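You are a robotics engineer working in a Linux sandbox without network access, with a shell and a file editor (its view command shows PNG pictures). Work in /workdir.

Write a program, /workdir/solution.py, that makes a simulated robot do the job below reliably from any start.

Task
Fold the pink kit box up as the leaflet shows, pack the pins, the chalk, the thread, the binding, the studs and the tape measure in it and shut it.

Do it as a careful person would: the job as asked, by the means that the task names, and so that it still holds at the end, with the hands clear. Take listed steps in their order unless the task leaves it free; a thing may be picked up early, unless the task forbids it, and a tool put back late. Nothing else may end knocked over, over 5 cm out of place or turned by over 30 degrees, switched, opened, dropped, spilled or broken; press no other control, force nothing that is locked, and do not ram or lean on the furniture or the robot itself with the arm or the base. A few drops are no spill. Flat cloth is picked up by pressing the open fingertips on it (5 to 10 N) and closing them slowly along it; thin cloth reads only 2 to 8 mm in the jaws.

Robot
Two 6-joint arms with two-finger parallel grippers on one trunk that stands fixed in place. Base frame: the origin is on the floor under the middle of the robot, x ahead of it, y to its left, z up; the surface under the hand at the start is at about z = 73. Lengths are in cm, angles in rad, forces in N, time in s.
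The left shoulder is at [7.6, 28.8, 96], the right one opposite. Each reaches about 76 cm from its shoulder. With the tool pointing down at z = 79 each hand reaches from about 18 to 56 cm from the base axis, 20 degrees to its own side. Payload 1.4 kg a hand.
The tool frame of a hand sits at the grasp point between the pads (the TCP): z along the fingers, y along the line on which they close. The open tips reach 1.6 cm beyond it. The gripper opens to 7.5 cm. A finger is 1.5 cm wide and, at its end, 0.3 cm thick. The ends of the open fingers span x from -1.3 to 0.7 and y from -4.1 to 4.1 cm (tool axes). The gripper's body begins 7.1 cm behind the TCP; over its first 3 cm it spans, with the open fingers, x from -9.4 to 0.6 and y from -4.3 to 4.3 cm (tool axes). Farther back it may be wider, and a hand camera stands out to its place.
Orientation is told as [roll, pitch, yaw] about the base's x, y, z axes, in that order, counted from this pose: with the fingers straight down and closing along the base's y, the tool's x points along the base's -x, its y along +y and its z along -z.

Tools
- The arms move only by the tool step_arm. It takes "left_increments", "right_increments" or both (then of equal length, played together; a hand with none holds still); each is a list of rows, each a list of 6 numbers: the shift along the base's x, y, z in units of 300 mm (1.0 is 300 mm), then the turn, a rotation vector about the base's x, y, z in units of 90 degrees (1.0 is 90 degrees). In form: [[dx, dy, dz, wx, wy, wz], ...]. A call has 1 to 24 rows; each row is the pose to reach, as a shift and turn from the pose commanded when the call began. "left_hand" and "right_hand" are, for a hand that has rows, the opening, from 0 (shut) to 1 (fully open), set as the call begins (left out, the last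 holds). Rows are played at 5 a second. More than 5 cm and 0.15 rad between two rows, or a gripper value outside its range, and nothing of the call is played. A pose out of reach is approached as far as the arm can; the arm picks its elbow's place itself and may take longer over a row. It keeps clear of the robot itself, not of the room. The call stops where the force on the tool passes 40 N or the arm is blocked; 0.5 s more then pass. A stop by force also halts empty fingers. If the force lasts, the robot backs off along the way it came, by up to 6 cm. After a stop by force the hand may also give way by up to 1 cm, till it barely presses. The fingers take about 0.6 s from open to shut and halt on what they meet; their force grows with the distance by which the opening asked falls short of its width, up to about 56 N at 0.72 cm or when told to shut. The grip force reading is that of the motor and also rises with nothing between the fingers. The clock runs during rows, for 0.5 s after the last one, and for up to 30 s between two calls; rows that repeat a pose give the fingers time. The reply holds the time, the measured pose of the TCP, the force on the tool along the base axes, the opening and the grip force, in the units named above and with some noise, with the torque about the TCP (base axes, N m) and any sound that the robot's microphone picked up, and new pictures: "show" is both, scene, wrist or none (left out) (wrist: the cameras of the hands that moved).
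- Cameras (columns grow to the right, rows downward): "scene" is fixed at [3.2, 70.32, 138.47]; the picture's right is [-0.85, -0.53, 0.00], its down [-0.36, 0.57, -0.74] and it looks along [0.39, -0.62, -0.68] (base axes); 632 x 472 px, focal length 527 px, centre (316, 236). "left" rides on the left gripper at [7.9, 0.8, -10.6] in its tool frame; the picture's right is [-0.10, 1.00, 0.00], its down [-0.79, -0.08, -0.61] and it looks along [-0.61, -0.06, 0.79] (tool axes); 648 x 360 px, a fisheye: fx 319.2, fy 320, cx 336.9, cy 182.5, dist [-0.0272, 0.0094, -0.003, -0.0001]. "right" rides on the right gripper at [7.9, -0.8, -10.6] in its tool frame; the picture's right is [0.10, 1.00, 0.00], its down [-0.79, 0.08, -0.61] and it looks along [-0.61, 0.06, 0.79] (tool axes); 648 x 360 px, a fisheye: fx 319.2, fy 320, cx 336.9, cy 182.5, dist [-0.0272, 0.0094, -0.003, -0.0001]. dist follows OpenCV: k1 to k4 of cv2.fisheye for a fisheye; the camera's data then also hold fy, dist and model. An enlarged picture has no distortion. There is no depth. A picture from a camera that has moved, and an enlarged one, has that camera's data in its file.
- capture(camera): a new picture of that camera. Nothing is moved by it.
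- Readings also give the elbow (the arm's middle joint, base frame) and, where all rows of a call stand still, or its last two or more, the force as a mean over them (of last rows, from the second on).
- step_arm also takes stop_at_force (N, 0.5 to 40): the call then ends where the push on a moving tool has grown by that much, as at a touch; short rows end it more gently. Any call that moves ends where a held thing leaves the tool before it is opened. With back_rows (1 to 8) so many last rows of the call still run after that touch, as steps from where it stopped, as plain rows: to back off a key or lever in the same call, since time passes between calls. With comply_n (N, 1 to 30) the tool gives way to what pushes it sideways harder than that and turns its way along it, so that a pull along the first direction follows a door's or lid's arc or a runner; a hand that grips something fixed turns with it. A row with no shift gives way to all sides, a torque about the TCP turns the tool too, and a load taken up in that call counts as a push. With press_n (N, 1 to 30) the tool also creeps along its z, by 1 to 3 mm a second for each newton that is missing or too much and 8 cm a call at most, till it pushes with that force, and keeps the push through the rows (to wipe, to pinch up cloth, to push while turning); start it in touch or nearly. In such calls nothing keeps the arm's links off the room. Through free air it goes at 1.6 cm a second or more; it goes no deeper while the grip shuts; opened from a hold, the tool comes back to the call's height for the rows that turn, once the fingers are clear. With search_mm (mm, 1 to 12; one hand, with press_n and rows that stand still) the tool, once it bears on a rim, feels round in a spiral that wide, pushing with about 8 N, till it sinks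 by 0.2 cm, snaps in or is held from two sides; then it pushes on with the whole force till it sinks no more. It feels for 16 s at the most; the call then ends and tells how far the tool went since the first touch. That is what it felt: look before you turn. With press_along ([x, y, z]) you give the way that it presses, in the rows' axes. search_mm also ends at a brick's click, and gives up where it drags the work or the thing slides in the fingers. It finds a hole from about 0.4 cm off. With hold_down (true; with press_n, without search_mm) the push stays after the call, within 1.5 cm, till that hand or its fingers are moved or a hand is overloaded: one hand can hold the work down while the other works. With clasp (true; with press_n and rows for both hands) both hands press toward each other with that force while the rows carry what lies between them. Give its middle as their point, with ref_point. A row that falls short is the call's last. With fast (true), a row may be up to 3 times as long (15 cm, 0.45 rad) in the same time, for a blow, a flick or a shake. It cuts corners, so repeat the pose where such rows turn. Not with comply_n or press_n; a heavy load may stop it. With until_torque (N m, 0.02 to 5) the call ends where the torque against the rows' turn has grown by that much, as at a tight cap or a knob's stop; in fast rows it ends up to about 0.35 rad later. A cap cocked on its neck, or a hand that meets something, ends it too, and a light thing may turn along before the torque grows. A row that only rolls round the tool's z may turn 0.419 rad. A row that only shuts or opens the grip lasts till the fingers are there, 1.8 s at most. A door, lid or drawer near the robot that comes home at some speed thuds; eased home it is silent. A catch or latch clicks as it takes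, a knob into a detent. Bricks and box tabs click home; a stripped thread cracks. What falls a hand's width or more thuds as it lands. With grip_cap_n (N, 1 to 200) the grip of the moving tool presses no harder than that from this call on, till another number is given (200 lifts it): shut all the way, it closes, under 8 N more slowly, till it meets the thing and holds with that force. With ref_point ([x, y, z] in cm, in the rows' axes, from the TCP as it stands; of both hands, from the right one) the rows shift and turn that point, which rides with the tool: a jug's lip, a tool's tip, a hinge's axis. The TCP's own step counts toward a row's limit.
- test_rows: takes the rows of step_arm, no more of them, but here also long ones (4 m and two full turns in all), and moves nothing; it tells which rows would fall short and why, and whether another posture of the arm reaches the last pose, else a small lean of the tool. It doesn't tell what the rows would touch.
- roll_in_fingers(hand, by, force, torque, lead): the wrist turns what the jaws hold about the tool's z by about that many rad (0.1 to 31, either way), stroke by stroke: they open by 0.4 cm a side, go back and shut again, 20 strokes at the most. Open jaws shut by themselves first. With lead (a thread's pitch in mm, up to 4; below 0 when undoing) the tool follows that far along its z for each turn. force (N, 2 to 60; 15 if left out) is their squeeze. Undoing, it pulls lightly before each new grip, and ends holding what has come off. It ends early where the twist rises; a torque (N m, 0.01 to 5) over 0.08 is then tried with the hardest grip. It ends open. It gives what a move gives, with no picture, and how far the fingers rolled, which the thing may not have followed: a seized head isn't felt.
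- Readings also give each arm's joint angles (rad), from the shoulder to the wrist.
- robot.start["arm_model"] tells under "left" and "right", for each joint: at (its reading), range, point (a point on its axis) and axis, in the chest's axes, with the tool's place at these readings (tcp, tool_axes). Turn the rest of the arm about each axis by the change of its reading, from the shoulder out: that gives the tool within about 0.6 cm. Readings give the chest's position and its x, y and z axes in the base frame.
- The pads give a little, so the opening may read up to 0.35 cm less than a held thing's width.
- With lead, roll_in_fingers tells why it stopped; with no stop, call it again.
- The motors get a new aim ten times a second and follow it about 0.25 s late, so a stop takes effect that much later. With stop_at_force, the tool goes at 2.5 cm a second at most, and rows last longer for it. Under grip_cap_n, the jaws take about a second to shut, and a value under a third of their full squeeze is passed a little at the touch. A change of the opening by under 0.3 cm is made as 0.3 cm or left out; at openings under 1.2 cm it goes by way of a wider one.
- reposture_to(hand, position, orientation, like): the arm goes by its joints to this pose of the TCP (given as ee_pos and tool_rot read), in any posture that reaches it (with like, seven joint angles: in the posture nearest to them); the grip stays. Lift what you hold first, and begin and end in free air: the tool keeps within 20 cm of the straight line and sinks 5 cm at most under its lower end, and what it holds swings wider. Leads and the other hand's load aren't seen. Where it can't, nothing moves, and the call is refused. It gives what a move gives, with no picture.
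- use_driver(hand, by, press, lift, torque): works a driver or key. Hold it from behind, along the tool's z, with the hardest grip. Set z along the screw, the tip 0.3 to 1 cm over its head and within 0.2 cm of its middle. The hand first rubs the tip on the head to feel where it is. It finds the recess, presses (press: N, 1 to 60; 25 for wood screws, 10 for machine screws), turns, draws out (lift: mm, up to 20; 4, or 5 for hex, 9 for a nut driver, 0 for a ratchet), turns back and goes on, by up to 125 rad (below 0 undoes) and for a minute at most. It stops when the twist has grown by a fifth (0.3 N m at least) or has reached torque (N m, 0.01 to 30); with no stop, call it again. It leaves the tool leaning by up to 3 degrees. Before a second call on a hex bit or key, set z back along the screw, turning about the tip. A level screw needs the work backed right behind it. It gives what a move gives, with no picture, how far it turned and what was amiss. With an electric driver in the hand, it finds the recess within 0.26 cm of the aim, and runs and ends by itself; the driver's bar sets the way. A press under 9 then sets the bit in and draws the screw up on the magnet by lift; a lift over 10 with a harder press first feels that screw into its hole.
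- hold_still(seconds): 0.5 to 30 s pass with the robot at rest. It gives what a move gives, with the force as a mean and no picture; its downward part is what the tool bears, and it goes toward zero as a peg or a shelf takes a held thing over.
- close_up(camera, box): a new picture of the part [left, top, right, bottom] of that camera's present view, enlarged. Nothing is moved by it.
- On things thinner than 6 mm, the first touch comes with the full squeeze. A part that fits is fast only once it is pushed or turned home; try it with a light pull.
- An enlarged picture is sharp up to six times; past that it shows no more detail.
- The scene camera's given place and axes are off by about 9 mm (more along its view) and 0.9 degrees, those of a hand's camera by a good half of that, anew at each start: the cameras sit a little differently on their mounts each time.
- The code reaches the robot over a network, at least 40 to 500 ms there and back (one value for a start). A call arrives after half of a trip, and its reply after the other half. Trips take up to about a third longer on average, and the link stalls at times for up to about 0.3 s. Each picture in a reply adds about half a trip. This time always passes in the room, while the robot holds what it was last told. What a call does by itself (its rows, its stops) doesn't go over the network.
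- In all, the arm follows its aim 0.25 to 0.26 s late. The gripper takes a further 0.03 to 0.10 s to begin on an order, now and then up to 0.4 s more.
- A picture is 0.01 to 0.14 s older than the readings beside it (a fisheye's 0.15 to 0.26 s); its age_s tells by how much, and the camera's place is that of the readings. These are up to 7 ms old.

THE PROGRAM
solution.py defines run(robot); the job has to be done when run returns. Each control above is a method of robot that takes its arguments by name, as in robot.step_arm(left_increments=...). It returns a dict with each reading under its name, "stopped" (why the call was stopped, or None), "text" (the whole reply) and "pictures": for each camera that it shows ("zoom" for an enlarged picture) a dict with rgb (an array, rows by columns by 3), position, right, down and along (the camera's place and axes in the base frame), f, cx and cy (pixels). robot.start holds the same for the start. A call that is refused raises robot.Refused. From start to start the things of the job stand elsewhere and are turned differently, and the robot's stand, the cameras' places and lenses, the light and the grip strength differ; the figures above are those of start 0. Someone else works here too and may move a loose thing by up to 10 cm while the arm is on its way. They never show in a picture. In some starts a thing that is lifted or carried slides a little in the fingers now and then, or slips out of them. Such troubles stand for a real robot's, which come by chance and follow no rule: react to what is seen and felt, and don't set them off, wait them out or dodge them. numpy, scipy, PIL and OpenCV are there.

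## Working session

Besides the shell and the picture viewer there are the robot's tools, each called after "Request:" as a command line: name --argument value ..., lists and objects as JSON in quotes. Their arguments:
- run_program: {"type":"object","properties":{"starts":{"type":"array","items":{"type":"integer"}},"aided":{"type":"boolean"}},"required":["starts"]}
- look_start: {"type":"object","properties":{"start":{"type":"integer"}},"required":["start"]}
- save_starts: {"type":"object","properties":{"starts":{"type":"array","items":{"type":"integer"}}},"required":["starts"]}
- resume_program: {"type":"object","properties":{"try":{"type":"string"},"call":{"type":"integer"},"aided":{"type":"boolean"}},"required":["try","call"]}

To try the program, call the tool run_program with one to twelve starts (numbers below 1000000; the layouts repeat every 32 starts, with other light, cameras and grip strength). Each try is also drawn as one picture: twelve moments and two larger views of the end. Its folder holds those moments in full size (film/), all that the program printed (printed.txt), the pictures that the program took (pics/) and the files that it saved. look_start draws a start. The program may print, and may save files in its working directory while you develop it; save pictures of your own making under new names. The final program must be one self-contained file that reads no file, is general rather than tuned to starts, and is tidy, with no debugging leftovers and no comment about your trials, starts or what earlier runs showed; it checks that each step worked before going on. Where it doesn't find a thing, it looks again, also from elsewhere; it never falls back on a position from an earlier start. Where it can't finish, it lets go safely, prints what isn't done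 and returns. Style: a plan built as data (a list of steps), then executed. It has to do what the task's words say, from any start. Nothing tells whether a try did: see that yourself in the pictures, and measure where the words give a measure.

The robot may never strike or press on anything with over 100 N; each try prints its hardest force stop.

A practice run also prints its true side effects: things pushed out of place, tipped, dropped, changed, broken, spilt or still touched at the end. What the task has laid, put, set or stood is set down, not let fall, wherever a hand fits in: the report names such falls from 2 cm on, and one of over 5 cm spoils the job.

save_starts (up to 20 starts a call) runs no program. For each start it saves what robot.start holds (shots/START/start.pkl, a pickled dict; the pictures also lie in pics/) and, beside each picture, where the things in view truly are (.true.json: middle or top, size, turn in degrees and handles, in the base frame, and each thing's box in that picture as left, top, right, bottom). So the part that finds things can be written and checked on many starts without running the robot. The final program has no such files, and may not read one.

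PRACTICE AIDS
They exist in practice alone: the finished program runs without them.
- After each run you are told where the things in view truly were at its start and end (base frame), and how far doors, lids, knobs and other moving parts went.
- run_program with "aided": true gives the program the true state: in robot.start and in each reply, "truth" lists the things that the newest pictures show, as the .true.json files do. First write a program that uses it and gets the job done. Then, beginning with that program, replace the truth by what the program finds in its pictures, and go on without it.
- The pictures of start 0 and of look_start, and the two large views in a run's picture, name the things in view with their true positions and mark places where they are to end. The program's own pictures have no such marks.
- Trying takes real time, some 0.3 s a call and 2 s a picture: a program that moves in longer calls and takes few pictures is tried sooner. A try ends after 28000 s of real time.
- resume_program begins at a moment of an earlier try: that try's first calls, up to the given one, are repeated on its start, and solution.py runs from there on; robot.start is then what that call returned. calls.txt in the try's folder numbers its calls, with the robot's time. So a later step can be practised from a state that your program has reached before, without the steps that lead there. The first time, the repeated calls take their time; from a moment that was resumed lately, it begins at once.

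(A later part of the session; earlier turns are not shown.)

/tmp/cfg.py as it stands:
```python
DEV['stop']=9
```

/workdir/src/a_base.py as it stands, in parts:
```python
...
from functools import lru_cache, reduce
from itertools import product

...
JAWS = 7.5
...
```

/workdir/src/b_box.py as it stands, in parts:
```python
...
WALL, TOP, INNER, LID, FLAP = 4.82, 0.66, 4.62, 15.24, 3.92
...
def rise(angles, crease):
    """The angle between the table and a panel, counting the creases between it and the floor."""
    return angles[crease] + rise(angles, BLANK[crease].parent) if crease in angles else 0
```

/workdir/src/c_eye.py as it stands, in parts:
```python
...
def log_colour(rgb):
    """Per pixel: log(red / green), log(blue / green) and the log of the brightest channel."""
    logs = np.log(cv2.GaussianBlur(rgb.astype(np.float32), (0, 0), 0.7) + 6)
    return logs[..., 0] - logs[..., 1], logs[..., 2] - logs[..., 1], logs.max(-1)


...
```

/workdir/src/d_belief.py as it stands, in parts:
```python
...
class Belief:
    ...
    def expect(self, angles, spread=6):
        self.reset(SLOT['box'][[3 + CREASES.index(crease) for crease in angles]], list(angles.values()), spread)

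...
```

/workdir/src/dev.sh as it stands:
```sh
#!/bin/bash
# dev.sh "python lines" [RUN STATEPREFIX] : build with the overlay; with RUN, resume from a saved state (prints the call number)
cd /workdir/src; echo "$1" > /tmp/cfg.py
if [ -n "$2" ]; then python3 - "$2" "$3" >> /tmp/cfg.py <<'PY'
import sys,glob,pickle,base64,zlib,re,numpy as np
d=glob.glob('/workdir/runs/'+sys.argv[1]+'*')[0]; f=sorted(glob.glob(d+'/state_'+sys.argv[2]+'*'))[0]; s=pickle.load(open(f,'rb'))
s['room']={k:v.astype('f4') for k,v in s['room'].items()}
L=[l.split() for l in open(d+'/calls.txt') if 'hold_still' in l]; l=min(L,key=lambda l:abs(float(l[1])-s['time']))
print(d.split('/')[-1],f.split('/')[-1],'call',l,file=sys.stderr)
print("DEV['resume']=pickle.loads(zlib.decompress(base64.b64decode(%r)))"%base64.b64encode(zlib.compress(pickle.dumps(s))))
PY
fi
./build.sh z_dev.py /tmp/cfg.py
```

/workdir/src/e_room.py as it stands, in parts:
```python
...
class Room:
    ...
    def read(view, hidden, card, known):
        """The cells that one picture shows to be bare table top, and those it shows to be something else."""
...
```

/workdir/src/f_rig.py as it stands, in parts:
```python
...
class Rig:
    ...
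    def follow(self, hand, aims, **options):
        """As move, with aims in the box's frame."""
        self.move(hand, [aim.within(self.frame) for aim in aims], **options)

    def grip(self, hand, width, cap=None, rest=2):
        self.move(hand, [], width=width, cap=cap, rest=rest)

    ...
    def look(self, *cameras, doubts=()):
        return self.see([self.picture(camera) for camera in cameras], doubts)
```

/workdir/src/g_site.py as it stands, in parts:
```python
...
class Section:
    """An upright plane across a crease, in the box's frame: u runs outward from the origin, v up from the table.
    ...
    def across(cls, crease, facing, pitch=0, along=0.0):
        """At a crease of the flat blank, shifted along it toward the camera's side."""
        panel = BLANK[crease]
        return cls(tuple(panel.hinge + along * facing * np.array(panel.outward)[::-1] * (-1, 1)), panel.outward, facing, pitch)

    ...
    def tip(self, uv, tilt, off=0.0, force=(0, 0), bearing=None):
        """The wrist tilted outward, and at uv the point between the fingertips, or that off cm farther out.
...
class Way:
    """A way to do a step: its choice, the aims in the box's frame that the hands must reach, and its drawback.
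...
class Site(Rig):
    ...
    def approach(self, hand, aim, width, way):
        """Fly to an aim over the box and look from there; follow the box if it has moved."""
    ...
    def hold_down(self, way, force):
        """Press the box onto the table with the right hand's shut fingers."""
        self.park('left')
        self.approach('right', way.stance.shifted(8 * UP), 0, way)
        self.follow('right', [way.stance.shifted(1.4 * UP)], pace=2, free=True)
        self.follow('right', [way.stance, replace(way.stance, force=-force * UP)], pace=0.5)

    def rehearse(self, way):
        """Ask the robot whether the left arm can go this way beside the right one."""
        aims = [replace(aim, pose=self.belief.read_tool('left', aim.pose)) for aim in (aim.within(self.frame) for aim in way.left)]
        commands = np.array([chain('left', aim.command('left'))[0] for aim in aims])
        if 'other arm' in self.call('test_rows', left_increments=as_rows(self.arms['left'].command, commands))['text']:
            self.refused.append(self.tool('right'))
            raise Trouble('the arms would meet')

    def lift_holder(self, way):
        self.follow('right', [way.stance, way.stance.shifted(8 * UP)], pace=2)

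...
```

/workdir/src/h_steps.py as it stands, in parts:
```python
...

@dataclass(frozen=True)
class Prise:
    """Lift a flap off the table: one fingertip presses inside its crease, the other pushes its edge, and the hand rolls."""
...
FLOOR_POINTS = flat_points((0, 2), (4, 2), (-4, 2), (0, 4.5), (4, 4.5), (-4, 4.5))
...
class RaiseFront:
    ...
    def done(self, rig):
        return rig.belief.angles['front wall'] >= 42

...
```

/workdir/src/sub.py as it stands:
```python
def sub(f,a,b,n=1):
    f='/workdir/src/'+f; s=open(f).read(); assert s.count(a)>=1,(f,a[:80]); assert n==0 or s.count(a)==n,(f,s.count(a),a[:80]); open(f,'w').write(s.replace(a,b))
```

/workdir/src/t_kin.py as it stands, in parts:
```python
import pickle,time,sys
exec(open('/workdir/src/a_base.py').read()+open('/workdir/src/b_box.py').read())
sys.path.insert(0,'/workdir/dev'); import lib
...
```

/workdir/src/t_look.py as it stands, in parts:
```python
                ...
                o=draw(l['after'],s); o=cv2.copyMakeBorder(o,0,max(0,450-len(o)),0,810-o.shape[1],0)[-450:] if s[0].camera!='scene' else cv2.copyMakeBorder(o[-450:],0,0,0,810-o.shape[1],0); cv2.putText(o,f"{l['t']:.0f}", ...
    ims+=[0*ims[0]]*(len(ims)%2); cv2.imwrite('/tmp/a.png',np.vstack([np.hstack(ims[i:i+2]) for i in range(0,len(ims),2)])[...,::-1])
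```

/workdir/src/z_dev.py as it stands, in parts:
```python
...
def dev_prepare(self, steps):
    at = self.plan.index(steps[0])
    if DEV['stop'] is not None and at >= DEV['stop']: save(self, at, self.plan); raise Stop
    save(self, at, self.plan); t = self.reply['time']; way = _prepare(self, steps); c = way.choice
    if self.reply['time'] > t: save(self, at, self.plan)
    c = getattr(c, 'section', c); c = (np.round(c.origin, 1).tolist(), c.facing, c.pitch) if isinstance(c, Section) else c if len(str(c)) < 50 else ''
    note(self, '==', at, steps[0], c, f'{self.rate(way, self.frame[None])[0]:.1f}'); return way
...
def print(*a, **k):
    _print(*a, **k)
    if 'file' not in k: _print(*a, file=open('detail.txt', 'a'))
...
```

```bash
cd /workdir/src; python3 - <<'E'
import sys; sys.path.insert(0,'/workdir/src')
from sub import sub
s=open('h_steps.py').read(); i=s.index('@dataclass(frozen=True)\nclass RollOver')
s=s[:i]+'''def rolled_in(angles):
    return angles['wall top'] + angles['inner wall'] > 88


@dataclass(frozen=True)
class RollOver:
    """Push the front wall up, roll the inner wall over it between the jaws, and press with the palm till its tabs click."""
    tries = 4
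    outcome = {'front wall': 90, 'wall top': 80, 'inner wall': 100, 'left side': 89, 'right side': 89}
    # The inner fingertip's u and v, the opening, the tilt, and the force along u and v.
    STROKE = ((7.5, 13, 3.9, 0, 0, 0), (7.5, 7.2, 3.9, 0, 0, 0), (4.5, 7.4, 3.9, 0, 0, 0), (2, 8, 3.9, 0, -2, 0), (0, 8, 3.9, 0, -3, 0),
              (-1.2, 7.6, 3.9, 0, -4, -2), (-2.1, 6.5, 3.9, 0, -2, -5), (-2.3, 5, 3.9, 0, 0, -6), (-2.3, 3.8, 3.4, 0, 0, -6))
    # The same for an inner wall that has been rolled in before: the outer finger brings the front wall up.
    GATHER = ((-2.7, 12, 7.2, 0, 0, 0), (-2.7, 6.5, 7.2, 0, 0, 0), (-2.7, 3.1, 7.2, 0, 0, 0), (-4.5, 3.8, 7.2, 5, 0, 0),
              (-4.6, 4.9, 6, 11, -2, 0), (-5.7, 5.5, 6, 15, -3, 0), (-3.8, 5, 4, 15, 0, 0), (-2.6, 3.9, 2.8, 0, 0, -4))
    SQUEEZE = (-1.9, 3, 2.7, 0, 0, -6), (-1.3, 2.2, 1.9, 0, 0, -6), (-0.8, 2, 1, 0, 0, -3)
    # The palm's force, and the cap on the jaws'.
    PRESSES = (22, 8), (31, 5), (35, 5), (35, 2), (37, 9), (37, 4), (40, 5), (37, 2), (44, 5)

    def __str__(self):
        return 'locking the inner wall'

    def done(self, rig):
        angles = rig.belief.angles
        return angles['front wall'] > 80 and rise(angles, 'inner wall') > 255

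    @staticmethod
    def stroke(section, u, v, width, tilt, *force):
        return section.tip((u, v), tilt, -width / 2, force)

    @staticmethod
    def palm(section, v, pitch, press=0):
        aim = replace(section, pitch=pitch).tip((-TOP / 2, v), 0, force=(0, -press))
        return replace(aim, point=np.array([-9.4, 0, -6.6]))

    def ways(self, rig, angles):
        stages = (self.GATHER if rolled_in(angles) else self.STROKE) + self.SQUEEZE
        return [Way((section, stages), [self.stroke(section, *stages[k]) for k in (0, 1, 5, -1)] + [self.palm(section, 1.5, 24, 35)],
                    hold=FLOOR_POINTS) for section in (Section.across('front wall', facing, 0, 5) for facing in (1, -1))]

    def perform(self, rig, way):
        (section, stages), clicks = way.choice, rig.clicks
        rig.hold_down(way, 18)
        rig.approach('left', way.left[0], stages[0][2], way)
        rig.rehearse(way)
        rig.follow('left', [way.left[1]], pace=2, free=True)
        for width, run in groupby(stages[2:], lambda stage: stage[2]):
            rig.follow('left', [self.stroke(section, *stage) for stage in run], pace=0.9 if width > 3.5 else 0.4, width=width, cap=200, rest=2)
        rig.grip('left', 0, rest=5)
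        rig.follow('left', [self.palm(section, 2.8, 0)], width=0, cap=12, rest=3)
        rig.follow('left', [self.palm(section, 2.8, 24)])
        for press, cap in self.PRESSES:
            if rig.clicks < clicks + 2:
                with suppress(Halted):
                    rig.follow('left', [self.palm(section, 1.5, 24, press)], pace=0.5, width=0, cap=cap, rest=18)
        rig.follow('left', [self.palm(section, 2.5, 24)], pace=2)
        rig.grip('left', 3 if rig.clicks > clicks else JAWS)
        rig.follow('left', [self.palm(section, 9, 24), self.palm(section, 10, 0)], pace=2, rest=2)
        rig.lift_holder(way)
        sprung = [{'front wall': wall, 'wall top': 39, 'inner wall': 73} for wall in (53, 35, 70)]
        rig.belief.expect(self.outcome, 4)
        rig.look('left', 'right', 'scene', doubts=[] if rig.clicks >= clicks + 2 else sprung)
'''
open('h_steps.py','w').write(s)
sub('h_steps.py',"        return rig.belief.angles['front wall'] >= 42","        return rig.belief.angles['front wall'] >= 42 or rolled_in(rig.belief.angles)")
s=open('h_steps.py').read(); r='''def rolled_in(angles):
    return angles['wall top'] + angles['inner wall'] > 88


'''
s=s.replace(r,'').replace("@dataclass(frozen=True)\nclass RaiseFront",r+"@dataclass(frozen=True)\nclass RaiseFront"); open('h_steps.py','w').write(s)
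sub('a_base.py','from itertools import product','from itertools import groupby, product')
sub('z_dev.py',"c = getattr(c, 'section', c);","c = c[0] if isinstance(c, tuple) and isinstance(c[0], Section) else c; c = getattr(c, 'section', c);")
E
cd /workdir; src/dev.sh "DEV.update(stop=9,once=1,trace=[8],only=('front wall','wall top','inner wall'))" 066 08_0776
```

```text
2269 ../solution.py066_start28 state_08_0776.8.pkl call ['330', '776.8', 's', 'hold_still']
```

Request:
resume_program --try "066_start28" --call 330 --aided true

```text
start 28: the program ran to its end; ended at 896 s after 88 calls; force stops 0; side effects: none; picture: runs/068_start28/film.png
truly, at the start (base frame, cm): pink kit box middle [32.7, 8.0, 73.1], turned -87.0 degrees; pins middle [40.3, -15.1, 74.8], turned -32.0 degrees; pink kit box inside top [32.9, 8.1, 73.3], turned -87.0 degrees; chalk middle [42.8, -28.0, 74.7], turned -42.0 degrees; thread middle [29.7, -29.7, 74.8], turned -28.0 degrees; binding middle [37.5, -35.3, 74.8], turned -39.0 degrees; studs middle [48.1, -20.7, 74.8], turned -36.0 degrees; tape measure middle [35.2, -22.5, 74.8], turned -36.0 degrees; pink kit box front wall middle [22.2, 7.4, 73.1], turned to -0.0 degrees (shut 90.0, open 0.0); pink kit box right front ear middle [22.8, -5.6, 73.1], turned to -0.0 degrees (shut 90.0, open 0.0); small work board middle [38.9, -25.2, 73.4], turned -36.0 degrees; pink kit box right side middle [33.5, -5.0, 73.1], turned to 0.0 degrees (shut 90.0, open 0.0); pink kit box wall top middle [19.4, 7.3, 73.1], turned to -0.0 degrees (shut 90.0, open 0.0); pink kit box inner wall middle [16.7, 7.1, 73.1], turned to -0.0 degrees (shut 90.0, open 0.0); pink kit box back wall middle [43.3, 8.7, 73.1], turned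 to -0.0 degrees (shut 90.0, open 0.0); pink kit box right back ear middle [44.0, -4.4, 73.1], turned to 0.0 degrees (shut 90.0, open 0.0)
truly, at the end (base frame, cm): pink kit box middle [41.1, 24.7, 73.1], turned 167.0 degrees; pins middle [40.3, -15.1, 74.8], turned -32.0 degrees; pink kit box inside top [41.1, 24.6, 73.3], turned 167.0 degrees; chalk middle [42.8, -28.0, 74.7], turned -42.0 degrees; thread middle [29.7, -29.7, 74.8], turned -28.0 degrees; binding middle [37.5, -35.3, 74.8], turned -39.0 degrees; studs middle [48.1, -20.7, 74.8], turned -36.0 degrees; tape measure middle [35.2, -22.5, 74.8], turned -36.0 degrees; pink kit box wall top middle [43.0, 32.4, 78.0], turned to 80.7 degrees (shut 90.0, open 0.0); pink kit box right front ear middle [35.4, 34.2, 75.6], turned to 89.6 degrees (shut 90.0, open 0.0); pink kit box back wall middle [38.7, 14.4, 73.2], turned to 0.1 degrees (shut 90.0, open 0.0); pink kit box inner wall middle [42.9, 32.0, 75.7], turned to 98.3 degrees (shut 90.0, open 0.0); pink kit box front wall middle [43.0, 32.7, 75.6], turned to 89.5 degrees (shut 90.0, open 0.0); pink kit box right side middle [30.7, 27.2, 75.6], turned to 88.9 degrees (shut 90.0, open 0.0); pink kit box right back ear middle [28.0, 17.1, 75.5], turned to -5.9 degrees (shut 90.0, open 0.0); pink kit box left back ear middle [49.4, 12.0, 75.5], turned to -7.3 degrees (shut 90.0, open 0.0)
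truly, parts that move: pink kit box front wall turns from 90 (shut) to 0 (open) degrees: -0 at the start, -0 to 90.6 on the way, 89.5 at the end; pink kit box right front ear turns from 90 (shut) to 0 (open) degrees: -0 at the start, -0 to 92.3 on the way, 89.6 at the end; pink kit box right side turns from 90 (shut) to 0 (open) degrees: 0 at the start, 0 to 90 on the way, 88.9 at the end; pink kit box wall top turns from 90 (shut) to 0 (open) degrees: -0 at the start, -0 to 82.1 on the way, 80.7 at the end; pink kit box inner wall turns from 90 (shut) to 0 (open) degrees: -0 at the start, -0 to 126.9 on the way, 98.3 at the end; pink kit box back wall turns from 90 (shut) to 0 (open) degrees: -0 at the start, -0.4 to 1.9 on the way, 0.1 at the end; pink kit box right back ear turns from 90 (shut) to 0 (open) degrees: 0 at the start, -6 to 0 on the way, -5.9 at the end; pink kit box left side turns from 90 (shut) to 0 (open) degrees: 82.5 at the start, 82.5 to 88.9 on the way, 88.9 at the end
stopped
cpu 17
```

```bash
cd /workdir; cat > det <<'E'
#!/bin/bash
# det [n-back | RUN] [grep -v pattern]
d=$( [ ${#1} -eq 3 ] && ls -d /workdir/runs/$1* || ls -d /workdir/runs/*|tail -${1:-1}|head -1); echo $d; sed -e 's/  */ /g' -e 's/\[ /[/g' $d/detail.txt | grep -v -E "${2:-NOTHING}" | cut -c1-170
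E
chmod +x det; ./det
```

```text
/workdir/runs/068_start28
778 slide ('right side', 0) [39.7 32.3 -186.1] [39.7 24.3 -192.1]
798 see l 0.94 (40,32,174) e[-1. -0.1 0.7] wt=27/39 iw=85/73
812 see ls 0.96 (40,24,169) e[-0.8 -0.1 0.5] wt=28/39 iw=85/73
819 == 8 locking the inner wall ([5.0, -8.2], 1, 0) 0.9
832 see r 0.75 !lfe1/11 (40,25,168) e[-0.8 -0.1 0.5] iw=85/73
835 * hold:1294 [40.7, 24.6, 73.1] 168.0 0 fw=52 iw=73 r: F[0.6 0.3 1. ] w0.0 off[-0.1 0.1 -0.1]
840 * hold:1295 [40.7, 24.6, 73.1] 168.0 0 fw=52 iw=73 r: F[-1.6 -2. 11.6] w0.0 off[0. 0.3 -0.2]
844 see l 0.92 (40,24,169) e[-0.9 -0.1 0.7] wt=28/39 iw=84/73
846 * perf:1712 [40.7, 24.6, 73.1] 168.0 0 fw=52 wt=39 iw=73 l: F[0.4 0.3 0.2] w7.21 off[-0.2 -0.1 0. ]
848 * perf:1714 [40.7, 24.6, 73.1] 168.0 0 fw=53 wt=39 iw=73 l: F[-1.8 -0.1 -0.3] w7.21 off[-0.2 -0.2 0.3]
850 * perf:1714 [40.7, 24.6, 73.1] 168.0 0 fw=84 wt=39 iw=73 l: F[-1.3 2.3 1. ] w6.03 off[-0.2 -0.1 0.1]
852 * perf:1714 [40.7, 24.6, 73.1] 168.0 0 fw=78 wt=39 iw=73 l: F[-2. 0.2 1.4] w4.04 off[-0.2 -0.7 0. ]
855 * perf:1714 [40.7, 24.6, 73.1] 168.0 0 fw=85 wt=45 iw=87 l: F[-3.3 0.7 3. ] w2.93 off[-0.2 -0.2 -0. ]
857 * perf:1714 [40.7, 24.6, 73.1] 168.0 0 fw=88 wt=51 iw=99 l: F[0.5 -1.6 3.1] w2.64 off[0.1 0.4 -0.6]
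859 * perf:1714 [40.7, 24.6, 73.1] 168.0 0 fw=90 wt=55 iw=112 l: F[-0.3 -0.8 2. ] w1.69 off[0.2 0.3 -0.7]
862 STOP stopped in row 3 (left hand): the held thing left the tool; the commanded pose is now the measured one []
865 * perf:1714 [40.7, 24.7, 73.1] 168.0 0 fw=90 wt=60 iw=119 l: F[-0.6 0.6 -2.8] w0.94 off[0.3 0.1 -0.6]
867 * perf:1715 [40.7, 24.7, 73.1] 168.0 0 fw=90 wt=60 iw=119 l: F[-1.1 -0.3 -0.1] w0.83 off[0.3 0. -0.6]
869 * perf:1716 [40.8, 24.7, 73.4] 168.0 2 fw=90 wt=60 iw=119 l: F[0.4 0.2 -6.4] w0.91 off[0.2 -0. -0.8]
871 * perf:1717 [41.1, 24.8, 73.4] 167.0 1 fw=90 wt=60 iw=119 l: F[-10.5 0.9 0.5] w0.92 off[-0. -0.2 -0.6]
879 * perf:1721 [41.1, 24.7, 73.1] 167.0 0 fw=90 wt=72 iw=108 l: F[-2.5 0.7 21.4] w0.92 off[0. -0.1 -0.1]
884 ['heard: click, click']
884 * perf:1721 [41.1, 24.7, 73.1] 167.0 0 fw=90 wt=82 iw=98 l: F[5.2 0.4 28.2] w0.94 off[0.3 -0.1 -0.5]
886 * perf:1722 [41.1, 24.7, 73.1] 167.0 0 fw=90 wt=82 iw=98 l: F[-2.1 1.5 -2.7] w0.95 off[-0.1 -0.2 -0.8]
888 * perf:1723 [41.1, 24.7, 73.1] 167.0 0 fw=90 wt=81 iw=98 l: F[-0.4 0.1 -1. ] w3.05 off[-0.1 -0.1 -0.3]
891 * perf:1724 [41.1, 24.7, 73.1] 167.0 0 fw=90 wt=81 iw=98 l: F[2.4 0. 0.6] w3.05 off[0.2 -0. -0.2]
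894 * lift:1306 [41.1, 24.7, 73.1] 167.0 0 fw=90 wt=81 iw=98 r: F[0.1 -1.3 -1.3] w0.0 off[0.2 0.6 -0.9]
894 see lrs 0.96 (40,25,167) e[-0.9 -0.1 0.3] fw=91/90 wt=80/81 iw=100/98
stopped
cpu 17
```

```bash
cd /workdir/src; python3 - <<'E'
import sys; sys.path.insert(0,'/workdir/src')
from sub import sub
sub('h_steps.py','''        rig.follow('left', [self.palm(section, 2.8, 0)], width=0, cap=12, rest=3)
        rig.follow('left', [self.palm(section, 2.8, 24)])
''','''        rig.grip('left', 1.3)
        rig.follow('left', [self.palm(section, 2.6, 0), self.palm(section, 2.6, 24)])
        rig.grip('left', 0, cap=12, rest=5)
''')
E
cd /workdir; src/dev.sh "DEV.update(stop=23)" 068 09
```

```text
2270 ../solution.py068_start28 state_09_0896.4.pkl call ['418', '896.4', 's', 'hold_still']
```

Request:
resume_program --try "068_start28" --call 418 --aided true

```text
start 28: the program ran to its end; ended at 1515 s after 279 calls; force stops 1, the hardest at 40 N; side effects: none; picture: runs/069_start28/film.png
truly, at the start (base frame, cm): pink kit box middle [32.7, 8.0, 73.1], turned -87.0 degrees; pins middle [40.3, -15.1, 74.8], turned -32.0 degrees; pink kit box inside top [32.9, 8.1, 73.3], turned -87.0 degrees; chalk middle [42.8, -28.0, 74.7], turned -42.0 degrees; thread middle [29.7, -29.7, 74.8], turned -28.0 degrees; binding middle [37.5, -35.3, 74.8], turned -39.0 degrees; studs middle [48.1, -20.7, 74.8], turned -36.0 degrees; tape measure middle [35.2, -22.5, 74.8], turned -36.0 degrees; pink kit box front wall middle [22.2, 7.4, 73.1], turned to -0.0 degrees (shut 90.0, open 0.0); pink kit box right front ear middle [22.8, -5.6, 73.1], turned to -0.0 degrees (shut 90.0, open 0.0); small work board middle [38.9, -25.2, 73.4], turned -36.0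 degrees; pink kit box right side middle [33.5, -5.0, 73.1], turned to 0.0 degrees (shut 90.0, open 0.0); pink kit box wall top middle [19.4, 7.3, 73.1], turned to -0.0 degrees (shut 90.0, open 0.0); pink kit box inner wall middle [16.7, 7.1, 73.1], turned to -0.0 degrees (shut 90.0, open 0.0); pink kit box back wall middle [43.3, 8.7, 73.1], turned to -0.0 degrees (shut 90.0, open 0.0); pink kit box right back ear middle [44.0, -4.4, 73.1], turned to 0.0 degrees (shut 90.0, open 0.0)
truly, at the end (base frame, cm): pink kit box middle [44.4, 12.5, 73.1], turned 24.0 degrees; pins middle [39.8, 6.8, 74.2], turned 114.0 degrees; pink kit box inside top [44.3, 12.6, 73.3], turned 24.0 degrees; chalk middle [42.8, -28.0, 74.7], turned -42.0 degrees; binding middle [37.5, -35.3, 74.8], turned -39.0 degrees; studs middle [48.1, -20.8, 74.8], turned -36.0 degrees; pink kit box right lid wing middle [45.0, 35.7, 75.0], turned to 93.7 degrees (shut 90.0, open 0.0); pink kit box right back ear middle [48.4, 22.9, 75.6], turned to 89.8 degrees (shut 90.0, open 0.0); pink kit box lid middle [35.9, 31.3, 73.1], turned to -0.0 degrees (shut 90.0, open 0.0); pink kit box lid flap middle [32.4, 39.2, 74.8], turned to 57.7 degrees (shut 90.0, open 0.0); small work board middle [38.9, -25.2, 73.4], turned -36.0 degrees; pink kit box back wall middle [40.0, 22.1, 73.1], turned to 0.0 degrees (shut 90.0, open 0.0); pink kit box left back ear middle [33.8, 16.5, 75.6], turned to 85.4 degrees (shut 90.0, open 0.0); pink kit box left lid wing middle [26.6, 27.4, 75.0], turned to 93.0 degrees (shut 90.0, open 0.0); pink kit box right side middle [54.1, 16.8, 75.6], turned to 89.5 degrees (shut 90.0, open 0.0); pink kit box wall top middle [47.6, 5.3, 78.0], turned to 80.0 degrees (shut 90.0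, open 0.0)
truly, parts that move: pink kit box front wall turns from 90 (shut) to 0 (open) degrees: -0 at the start, -0 to 90.5 on the way, 89.5 at the end; pink kit box right front ear turns from 90 (shut) to 0 (open) degrees: -0 at the start, -0 to 92.3 on the way, 89.6 at the end; pink kit box right side turns from 90 (shut) to 0 (open) degrees: 0 at the start, 0 to 90 on the way, 89.5 at the end; pink kit box wall top turns from 90 (shut) to 0 (open) degrees: -0 at the start, -0 to 82.1 on the way, 80 at the end; pink kit box inner wall turns from 90 (shut) to 0 (open) degrees: -0 at the start, -0 to 119.2 on the way, 99 at the end; pink kit box back wall turns from 90 (shut) to 0 (open) degrees: -0 at the start, -0.7 to 1.9 on the way, 0 at the end; pink kit box right back ear turns from 90 (shut) to 0 (open) degrees: 0 at the start, -5.9 to 154.2 on the way, 89.8 at the end; pink kit box left front ear turns from 90 (shut) to 0 (open) degrees: 88.1 at the start, 88 to 89.6 on the way, 89.6 at the end
While turning in the left back ear: the arms would meet
While turning in the right back ear: stopped in row 5 (right hand): the force on the tool passed its limit at 40 N (the readings are from after the stop); the commanded pose is now the measured one
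While packing the pins: the pins lay elsewhere
While packing the pins: there is no place at which both hands can do it
While packing the pins: there is no place at which both hands can do it
While packing the pins: there is no place at which both hands can do it
While packing the pins: there is no place at which both hands can do it
While packing the pins: the pins lay elsewhere
Not done: packing the pins, packing the chalk, packing the thread, packing the binding, packing the studs, packing the tape measure, raising the back wall, shutting the lid
cpu 55
```

```bash
cd /workdir; ./det
```

```text
/workdir/runs/069_start28
898 == 9 turning in the left back ear (1, 148) 2.0
903 see r 0.98 (40,25,167) e[-0.8 -0.1 0.1]
915 see l 0.90 (40,24,167) e[-0.8 -0.3 0.1]
While turning in the left back ear: the arms would meet
934 see slr 0.90 (40,24,167) e[-0.9 -0.3 0.3]
935 == 9 turning in the left back ear (1, 148) 2.0
945 see r 0.96 (40,24,167) e[-0.9 -0.3 0.4]
957 see l 0.90 (41,24,167) e[-1.1 -0.5 0.3]
994 see lr 0.98 (41,25,168) e[-1. -0.3 0.5] lbe=86/86
997 == 10 turning in the right back ear (-1, 155) 2.0
1006 see r 0.88 (41,25,167) e[-0.9 -0.3 0.4]
1008 STOP stopped in row 5 (right hand): the force on the tool passed its limit at 40 N (the readings are from after the stop); the commanded pose is now the measured one
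While turning in the right back ear: stopped in row 5 (right hand): the force on the tool passed its limit at 40 N (the readings are from after the stop); the commanded p
1016 see slr 0.93 (41,25,167) e[-0.9 -0.2 0.5]
1018 == 10 turning in the right back ear (-1, 155) 2.0
1022 see r 0.94 (41,25,167) e[-0.9 -0.2 0.4]
1036 see l 0.94 (41,25,167) e[-0.8 -0.1 0.2]
1073 see lr 0.96 (41,25,167) e[-0.9 -0.2 0.1] rbe=90/90
1075 slide ('right side', -20) [40.9 24.8 -192.9] [58.9 10.8 -294.9]
1091 see l 0.83 !f2/20 (41,25,167) e[-0.8 -0.1 0.2]
1110 see ls 0.95 (59,11,65) e[-0.8 0. 0.4]
1112 == 11 lifting the left wing ([-10.2, 22.0], -1, 0) 2.0
1116 see l 0.90 (59,11,65) e[-1. 0. 0.3]
1134 see l 0.99 (58,11,65) e[-1. -0. 0.3] lw=10/8
1136 == 11 lifting the left wing ([-10.2, 22.0], -1, 0) 2.0
1138 see l 0.92 (58,11,65) e[-1. -0. 0.4]
1157 see l 0.99 (58,11,65) e[-1.1 -0. 0.3] lw=29/24
1158 == 12 folding the left wing ([-10.2, 23.3], -1, 0) 2.0
1162 see l 0.93 (58,11,65) e[-1. -0.1 0.4] lw=23/24
1205 see ls 0.97 (59,11,66) e[-0.8 0. 0.6] lw=93/93
1207 == 13 lifting the right wing ([10.2, 23.3], 1, 0) 1.8
1209 see l 0.98 (58,11,66) e[-0.9 0.1 0.7]
1228 see l 0.99 (58,11,66) e[-0.9 0.1 0.5] rw=10/8
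1230 == 13 lifting the right wing ([10.2, 23.3], 1, 0) 1.8
1232 see l 0.99 (58,11,66) e[-1. 0.1 0.5]
1251 see l 1.00 (58,11,66) e[-0.9 0.2 0.8] rw=24/25
1253 == 14 folding the right wing ([10.2, 22.0], 1, -20) 2.0
1258 see l 0.88 !wt4/12 (58,11,66) e[-0.9 0.1 1.1]
1303 see ls 0.95 (59,11,66) e[-0.9 -0. 0.1] rw=94/94
1305 slide ('right side', -20) [59. 11.3 -293.9] [43. 13.3 -335.9]
1316 see l 0.80 !f10/24 (59,11,66) e[-0.8 -0.1 -0. ] wt=84/80
1331 see ls 0.97 (43,13,25) e[-0.7 -0.1 0.7]
1333 == 15 lifting the lid flap ([0.0, 28.2], 1, 0) 2.0
1338 see l 1.00 (43,13,25) e[-0.8 -0. 0.7]
1356 see l 0.89 (43,13,25) e[-1. -0.1 0.8] lf=23/22
1357 == 16 folding the lid flap ([0.0, 28.2], 1, 0) 1.9
1362 see l 0.99 (43,13,25) e[-1. -0.1 0.9]
1401 see ls 0.96 MENDED (44,12,24) e[-0.7 -0.4 0.5] lf=53/58
1405 == 17 packing the pins ('right', (0, 180, 0)) 2.0
1428 see r 0.93 (44,12,25) e[-0.7 -0.2 0.6]
1434 see r 0.91 (44,12,25) e[-0.8 -0.2 0.6]
While packing the pins: the pins lay elsewhere
1451 see slr 0.97 (44,12,24) e[-0.8 -0.2 0.4]
While packing the pins: there is no place at which both hands can do it
1460 see slr 0.97 (44,12,24) e[-0.8 -0.2 0.4]
While packing the pins: there is no place at which both hands can do it
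1469 see slr 0.97 (44,12,24) e[-0.8 -0.2 0.4]
While packing the pins: there is no place at which both hands can do it
1478 see slr 0.97 (44,12,24) e[-0.8 -0.2 0.4]
While packing the pins: there is no place at which both hands can do it
1487 see slr 0.97 (44,12,24) e[-0.8 -0.2 0.4]
1489 == 17 packing the pins ('right', (0, 180, 0)) 2.0
While packing the pins: the pins lay elsewhere
1511 see slr 0.97 (44,12,24) e[-0.8 -0.2 0.4]
1514 see slr 0.97 (44,12,24) e[-0.8 -0.2 0.4]
Not done: packing the pins, packing the chalk, packing the thread, packing the binding, packing the studs, packing the tape measure, raising the back wall, shutting the l
cpu 55
```

```bash
cd /workdir; d=$(ls -d runs/069*); awk '$2>1002 && $2<1012' $d/calls.txt | cut -c1-200; awk '$2>1425 && $2<1452' $d/calls.txt | cut -c1-100; ls $d/pics | tail -70 | grep png | head -50 | tr '\n' ' '
```

```text
463 1006.2 s step_arm
464 1006.3 s capture
465 1008.0 s step_arm
466 1009.2 s step_arm
467 1010.4 s step_arm
637 1425.5 s step_arm
638 1427.5 s step_arm
639 1427.5 s capture
640 1429.2 s step_arm
641 1430.8 s step_arm
642 1432.2 s step_arm
643 1434.0 s step_arm
644 1434.1 s capture
645 1434.4 s capture
646 1439.6 s step_arm
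647 1443.9 s step_arm
648 1444.0 s capture
649 1444.2 s capture
650 1445.6 s step_arm
651 1446.8 s step_arm
652 1451.1 s step_arm
653 1451.2 s capture
654 1451.4 s capture
655 1451.5 s capture
661_left.png 670_left.png 673_left.png 684_left.png 685_scene.png 689_right.png 696_right.png 701_right.png 702_right.png 705_left.png 706_scene.png 710_scene.png 711_left.png 712_right.png 716_scene.png 717_left.png 718_right.png 722_scene.png 723_left.png 724_right.png 728_scene.png 729_left.png 730_right.png 734_scene.png 735_left.png 736_right.png 739_right.png 742_left.png 743_scene.png 747_scene.png 748_left.png 749_right.png 752_scene.png 753_left.png 754_right.png 
```

```bash
cd /workdir; cat > pics <<'E'
#!/usr/bin/env python3
# pics RUN name... : tile pictures of a run (prefix match) into /tmp/a.png
import sys,glob,cv2,numpy as np
d=glob.glob('/workdir/runs/'+sys.argv[1]+'*')[0]; ims=[]
for a in sys.argv[2:]:
    for f in sorted(glob.glob(f'{d}/pics/{a}*.png')):
        i=cv2.imread(f); i=cv2.resize(i,(648,int(648*len(i)/i.shape[1]))); i=i[:360] if len(i)<=360 else cv2.copyMakeBorder(cv2.resize(i,(482,360)),0,0,0,166,0); cv2.putText(i,f.split('/')[-1][:-4],(5,20),0,.6,(0,255,0),2); ims.append(i)
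ims+=[0*ims[0]]*(len(ims)%2); cv2.imwrite('/tmp/a.png',np.vstack([np.hstack(ims[i:i+2]) for i in range(0,len(ims),2)]))
E
chmod +x pics; ./pics 069 689 696 702 705
```

```text
bash: pics: Is a directory
bash: ./pics: Is a directory
```

View /tmp/a.png

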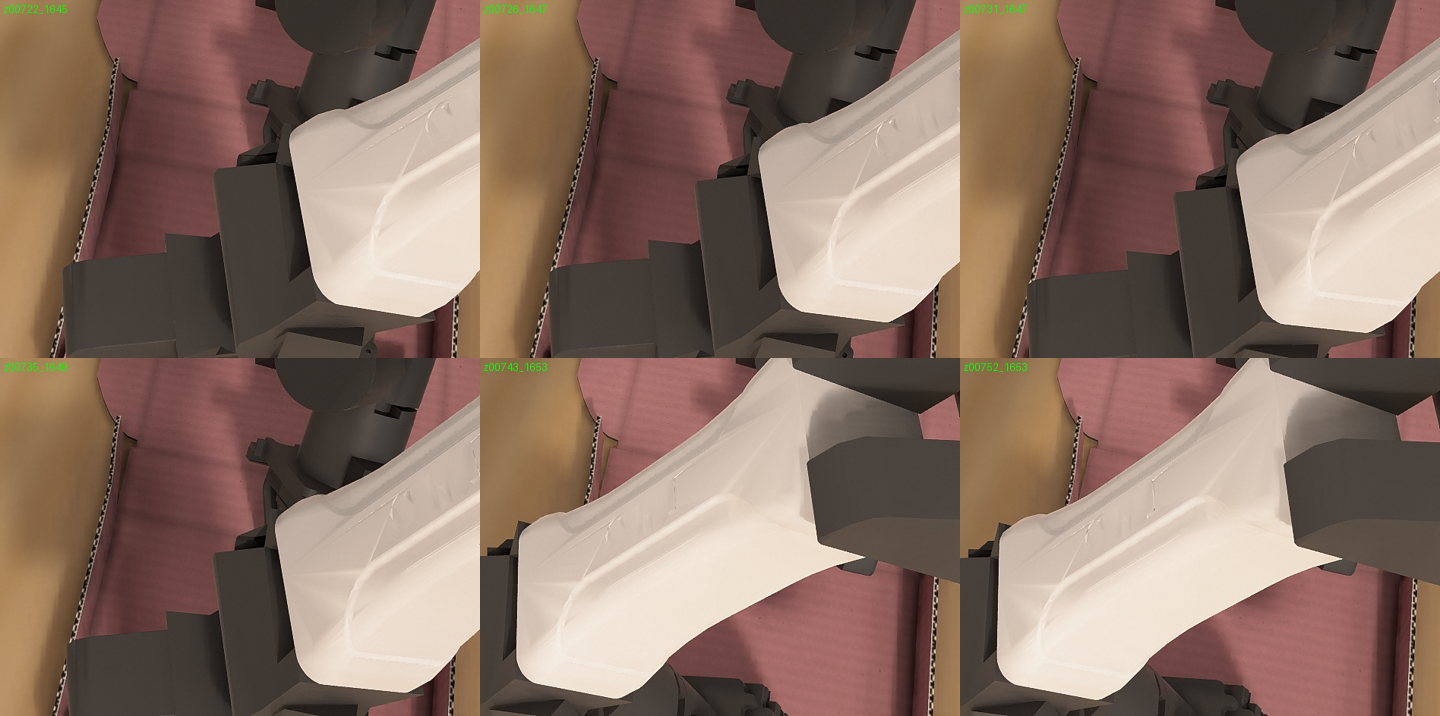

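```bash
cd /workdir; cat > pv <<'E'
#!/usr/bin/env python3
# pv RUN name... : tile pictures of a run (prefix match) into /tmp/a.png
import sys,glob,cv2,os,numpy as np
if os.path.exists('/tmp/a.png'): os.remove('/tmp/a.png')
d=glob.glob('/workdir/runs/'+sys.argv[1]+'*')[0]; ims=[]
for a in sys.argv[2:]:
    for f in sorted(glob.glob(f'{d}/pics/{a}*.png')):
        i=cv2.imread(f); i=cv2.resize(i,(648,int(648*len(i)/i.shape[1]))); i=i[:360] if len(i)<=360 else cv2.copyMakeBorder(cv2.resize(i,(482,360)),0,0,0,166,0); cv2.putText(i,f.split('/')[-1][:-4],(5,20),0,.6,(0,255,0),2); ims.append(i)
ims+=[0*ims[0]]*(len(ims)%2); cv2.imwrite('/tmp/a.png',np.vstack([np.hstack(ims[i:i+2]) for i in range(0,len(ims),2)]))
E
chmod +x pv; ./pv 069 689 696 702 705
```

```text
(no output)
```

View /tmp/a.png

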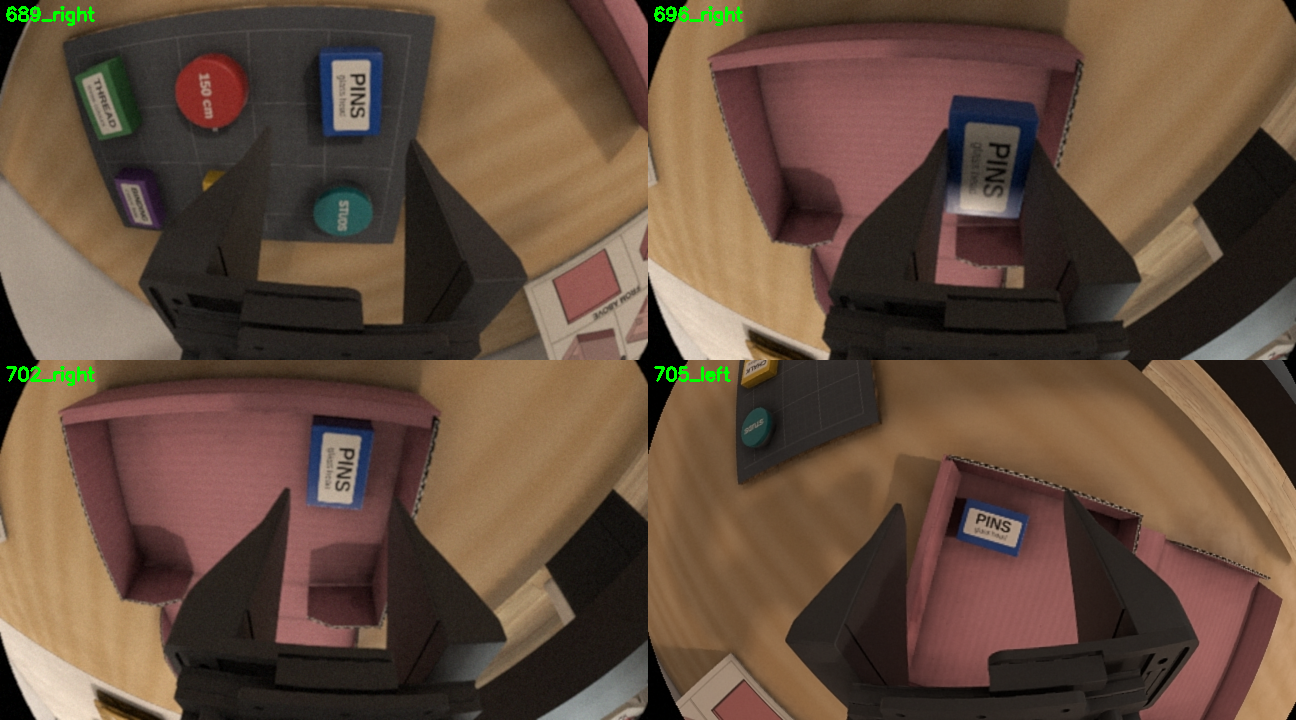

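```bash
cd /workdir; python3 - <<'E'
exec(open('/workdir/src/t_state.py').read())
d=glob.glob('runs/069*')[0]
def col(f,pts):
    L=np.stack(log_colour(cv2.imread(f)[...,::-1]),-1)
    for p in pts: print(f[-13:],p,L[p[1],p[0]])
col(d+'/pics/702_right.png',[(340,142),(312,110),(367,110),(340,62),(340,100)])
col(d+'/pics/689_right.png',[(350,131),(324,100),(378,100),(350,55)])
col(d+'/pics/705_left.png',[(375,172),(345,143),(308,155)])
E
ls runs/049*/pics | tail -5; ls runs/063*/pics | head -20 | tr '\n' ' '
```

```text
702_right.png (340, 142) [0.06 0.   5.06]
702_right.png (312, 110) [-0.35  0.5   4.65]
702_right.png (367, 110) [-0.06  0.35  4.48]
702_right.png (340, 62) [0.35 0.38 3.41]
702_right.png (340, 100) [ 0.1  -0.11  5.08]
689_right.png (350, 131) [-0.19  0.39  4.6 ]
689_right.png (324, 100) [-0.57  0.55  4.66]
689_right.png (378, 100) [-0.5   0.55  4.66]
689_right.png (350, 55) [-0.44  0.51  4.69]
/705_left.png (375, 172) [-0.05  0.39  4.56]
/705_left.png (345, 143) [0.39 0.06 4.19]
/705_left.png (308, 155) [ 0.73 -0.    3.3 ]
557_zoom.png
562_right.json
562_right.png
563_scene.json
563_scene.png
595_right.json 595_right.png 596_left.json 596_left.png 597_right.json 597_right.png 598_scene.json 598_scene.png 603_left.json 603_left.png 604_scene.json 604_scene.png 605_right.json 605_right.png 607_left.json 607_left.png 608_scene.json 608_scene.png 609_right.json 609_right.png 
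```

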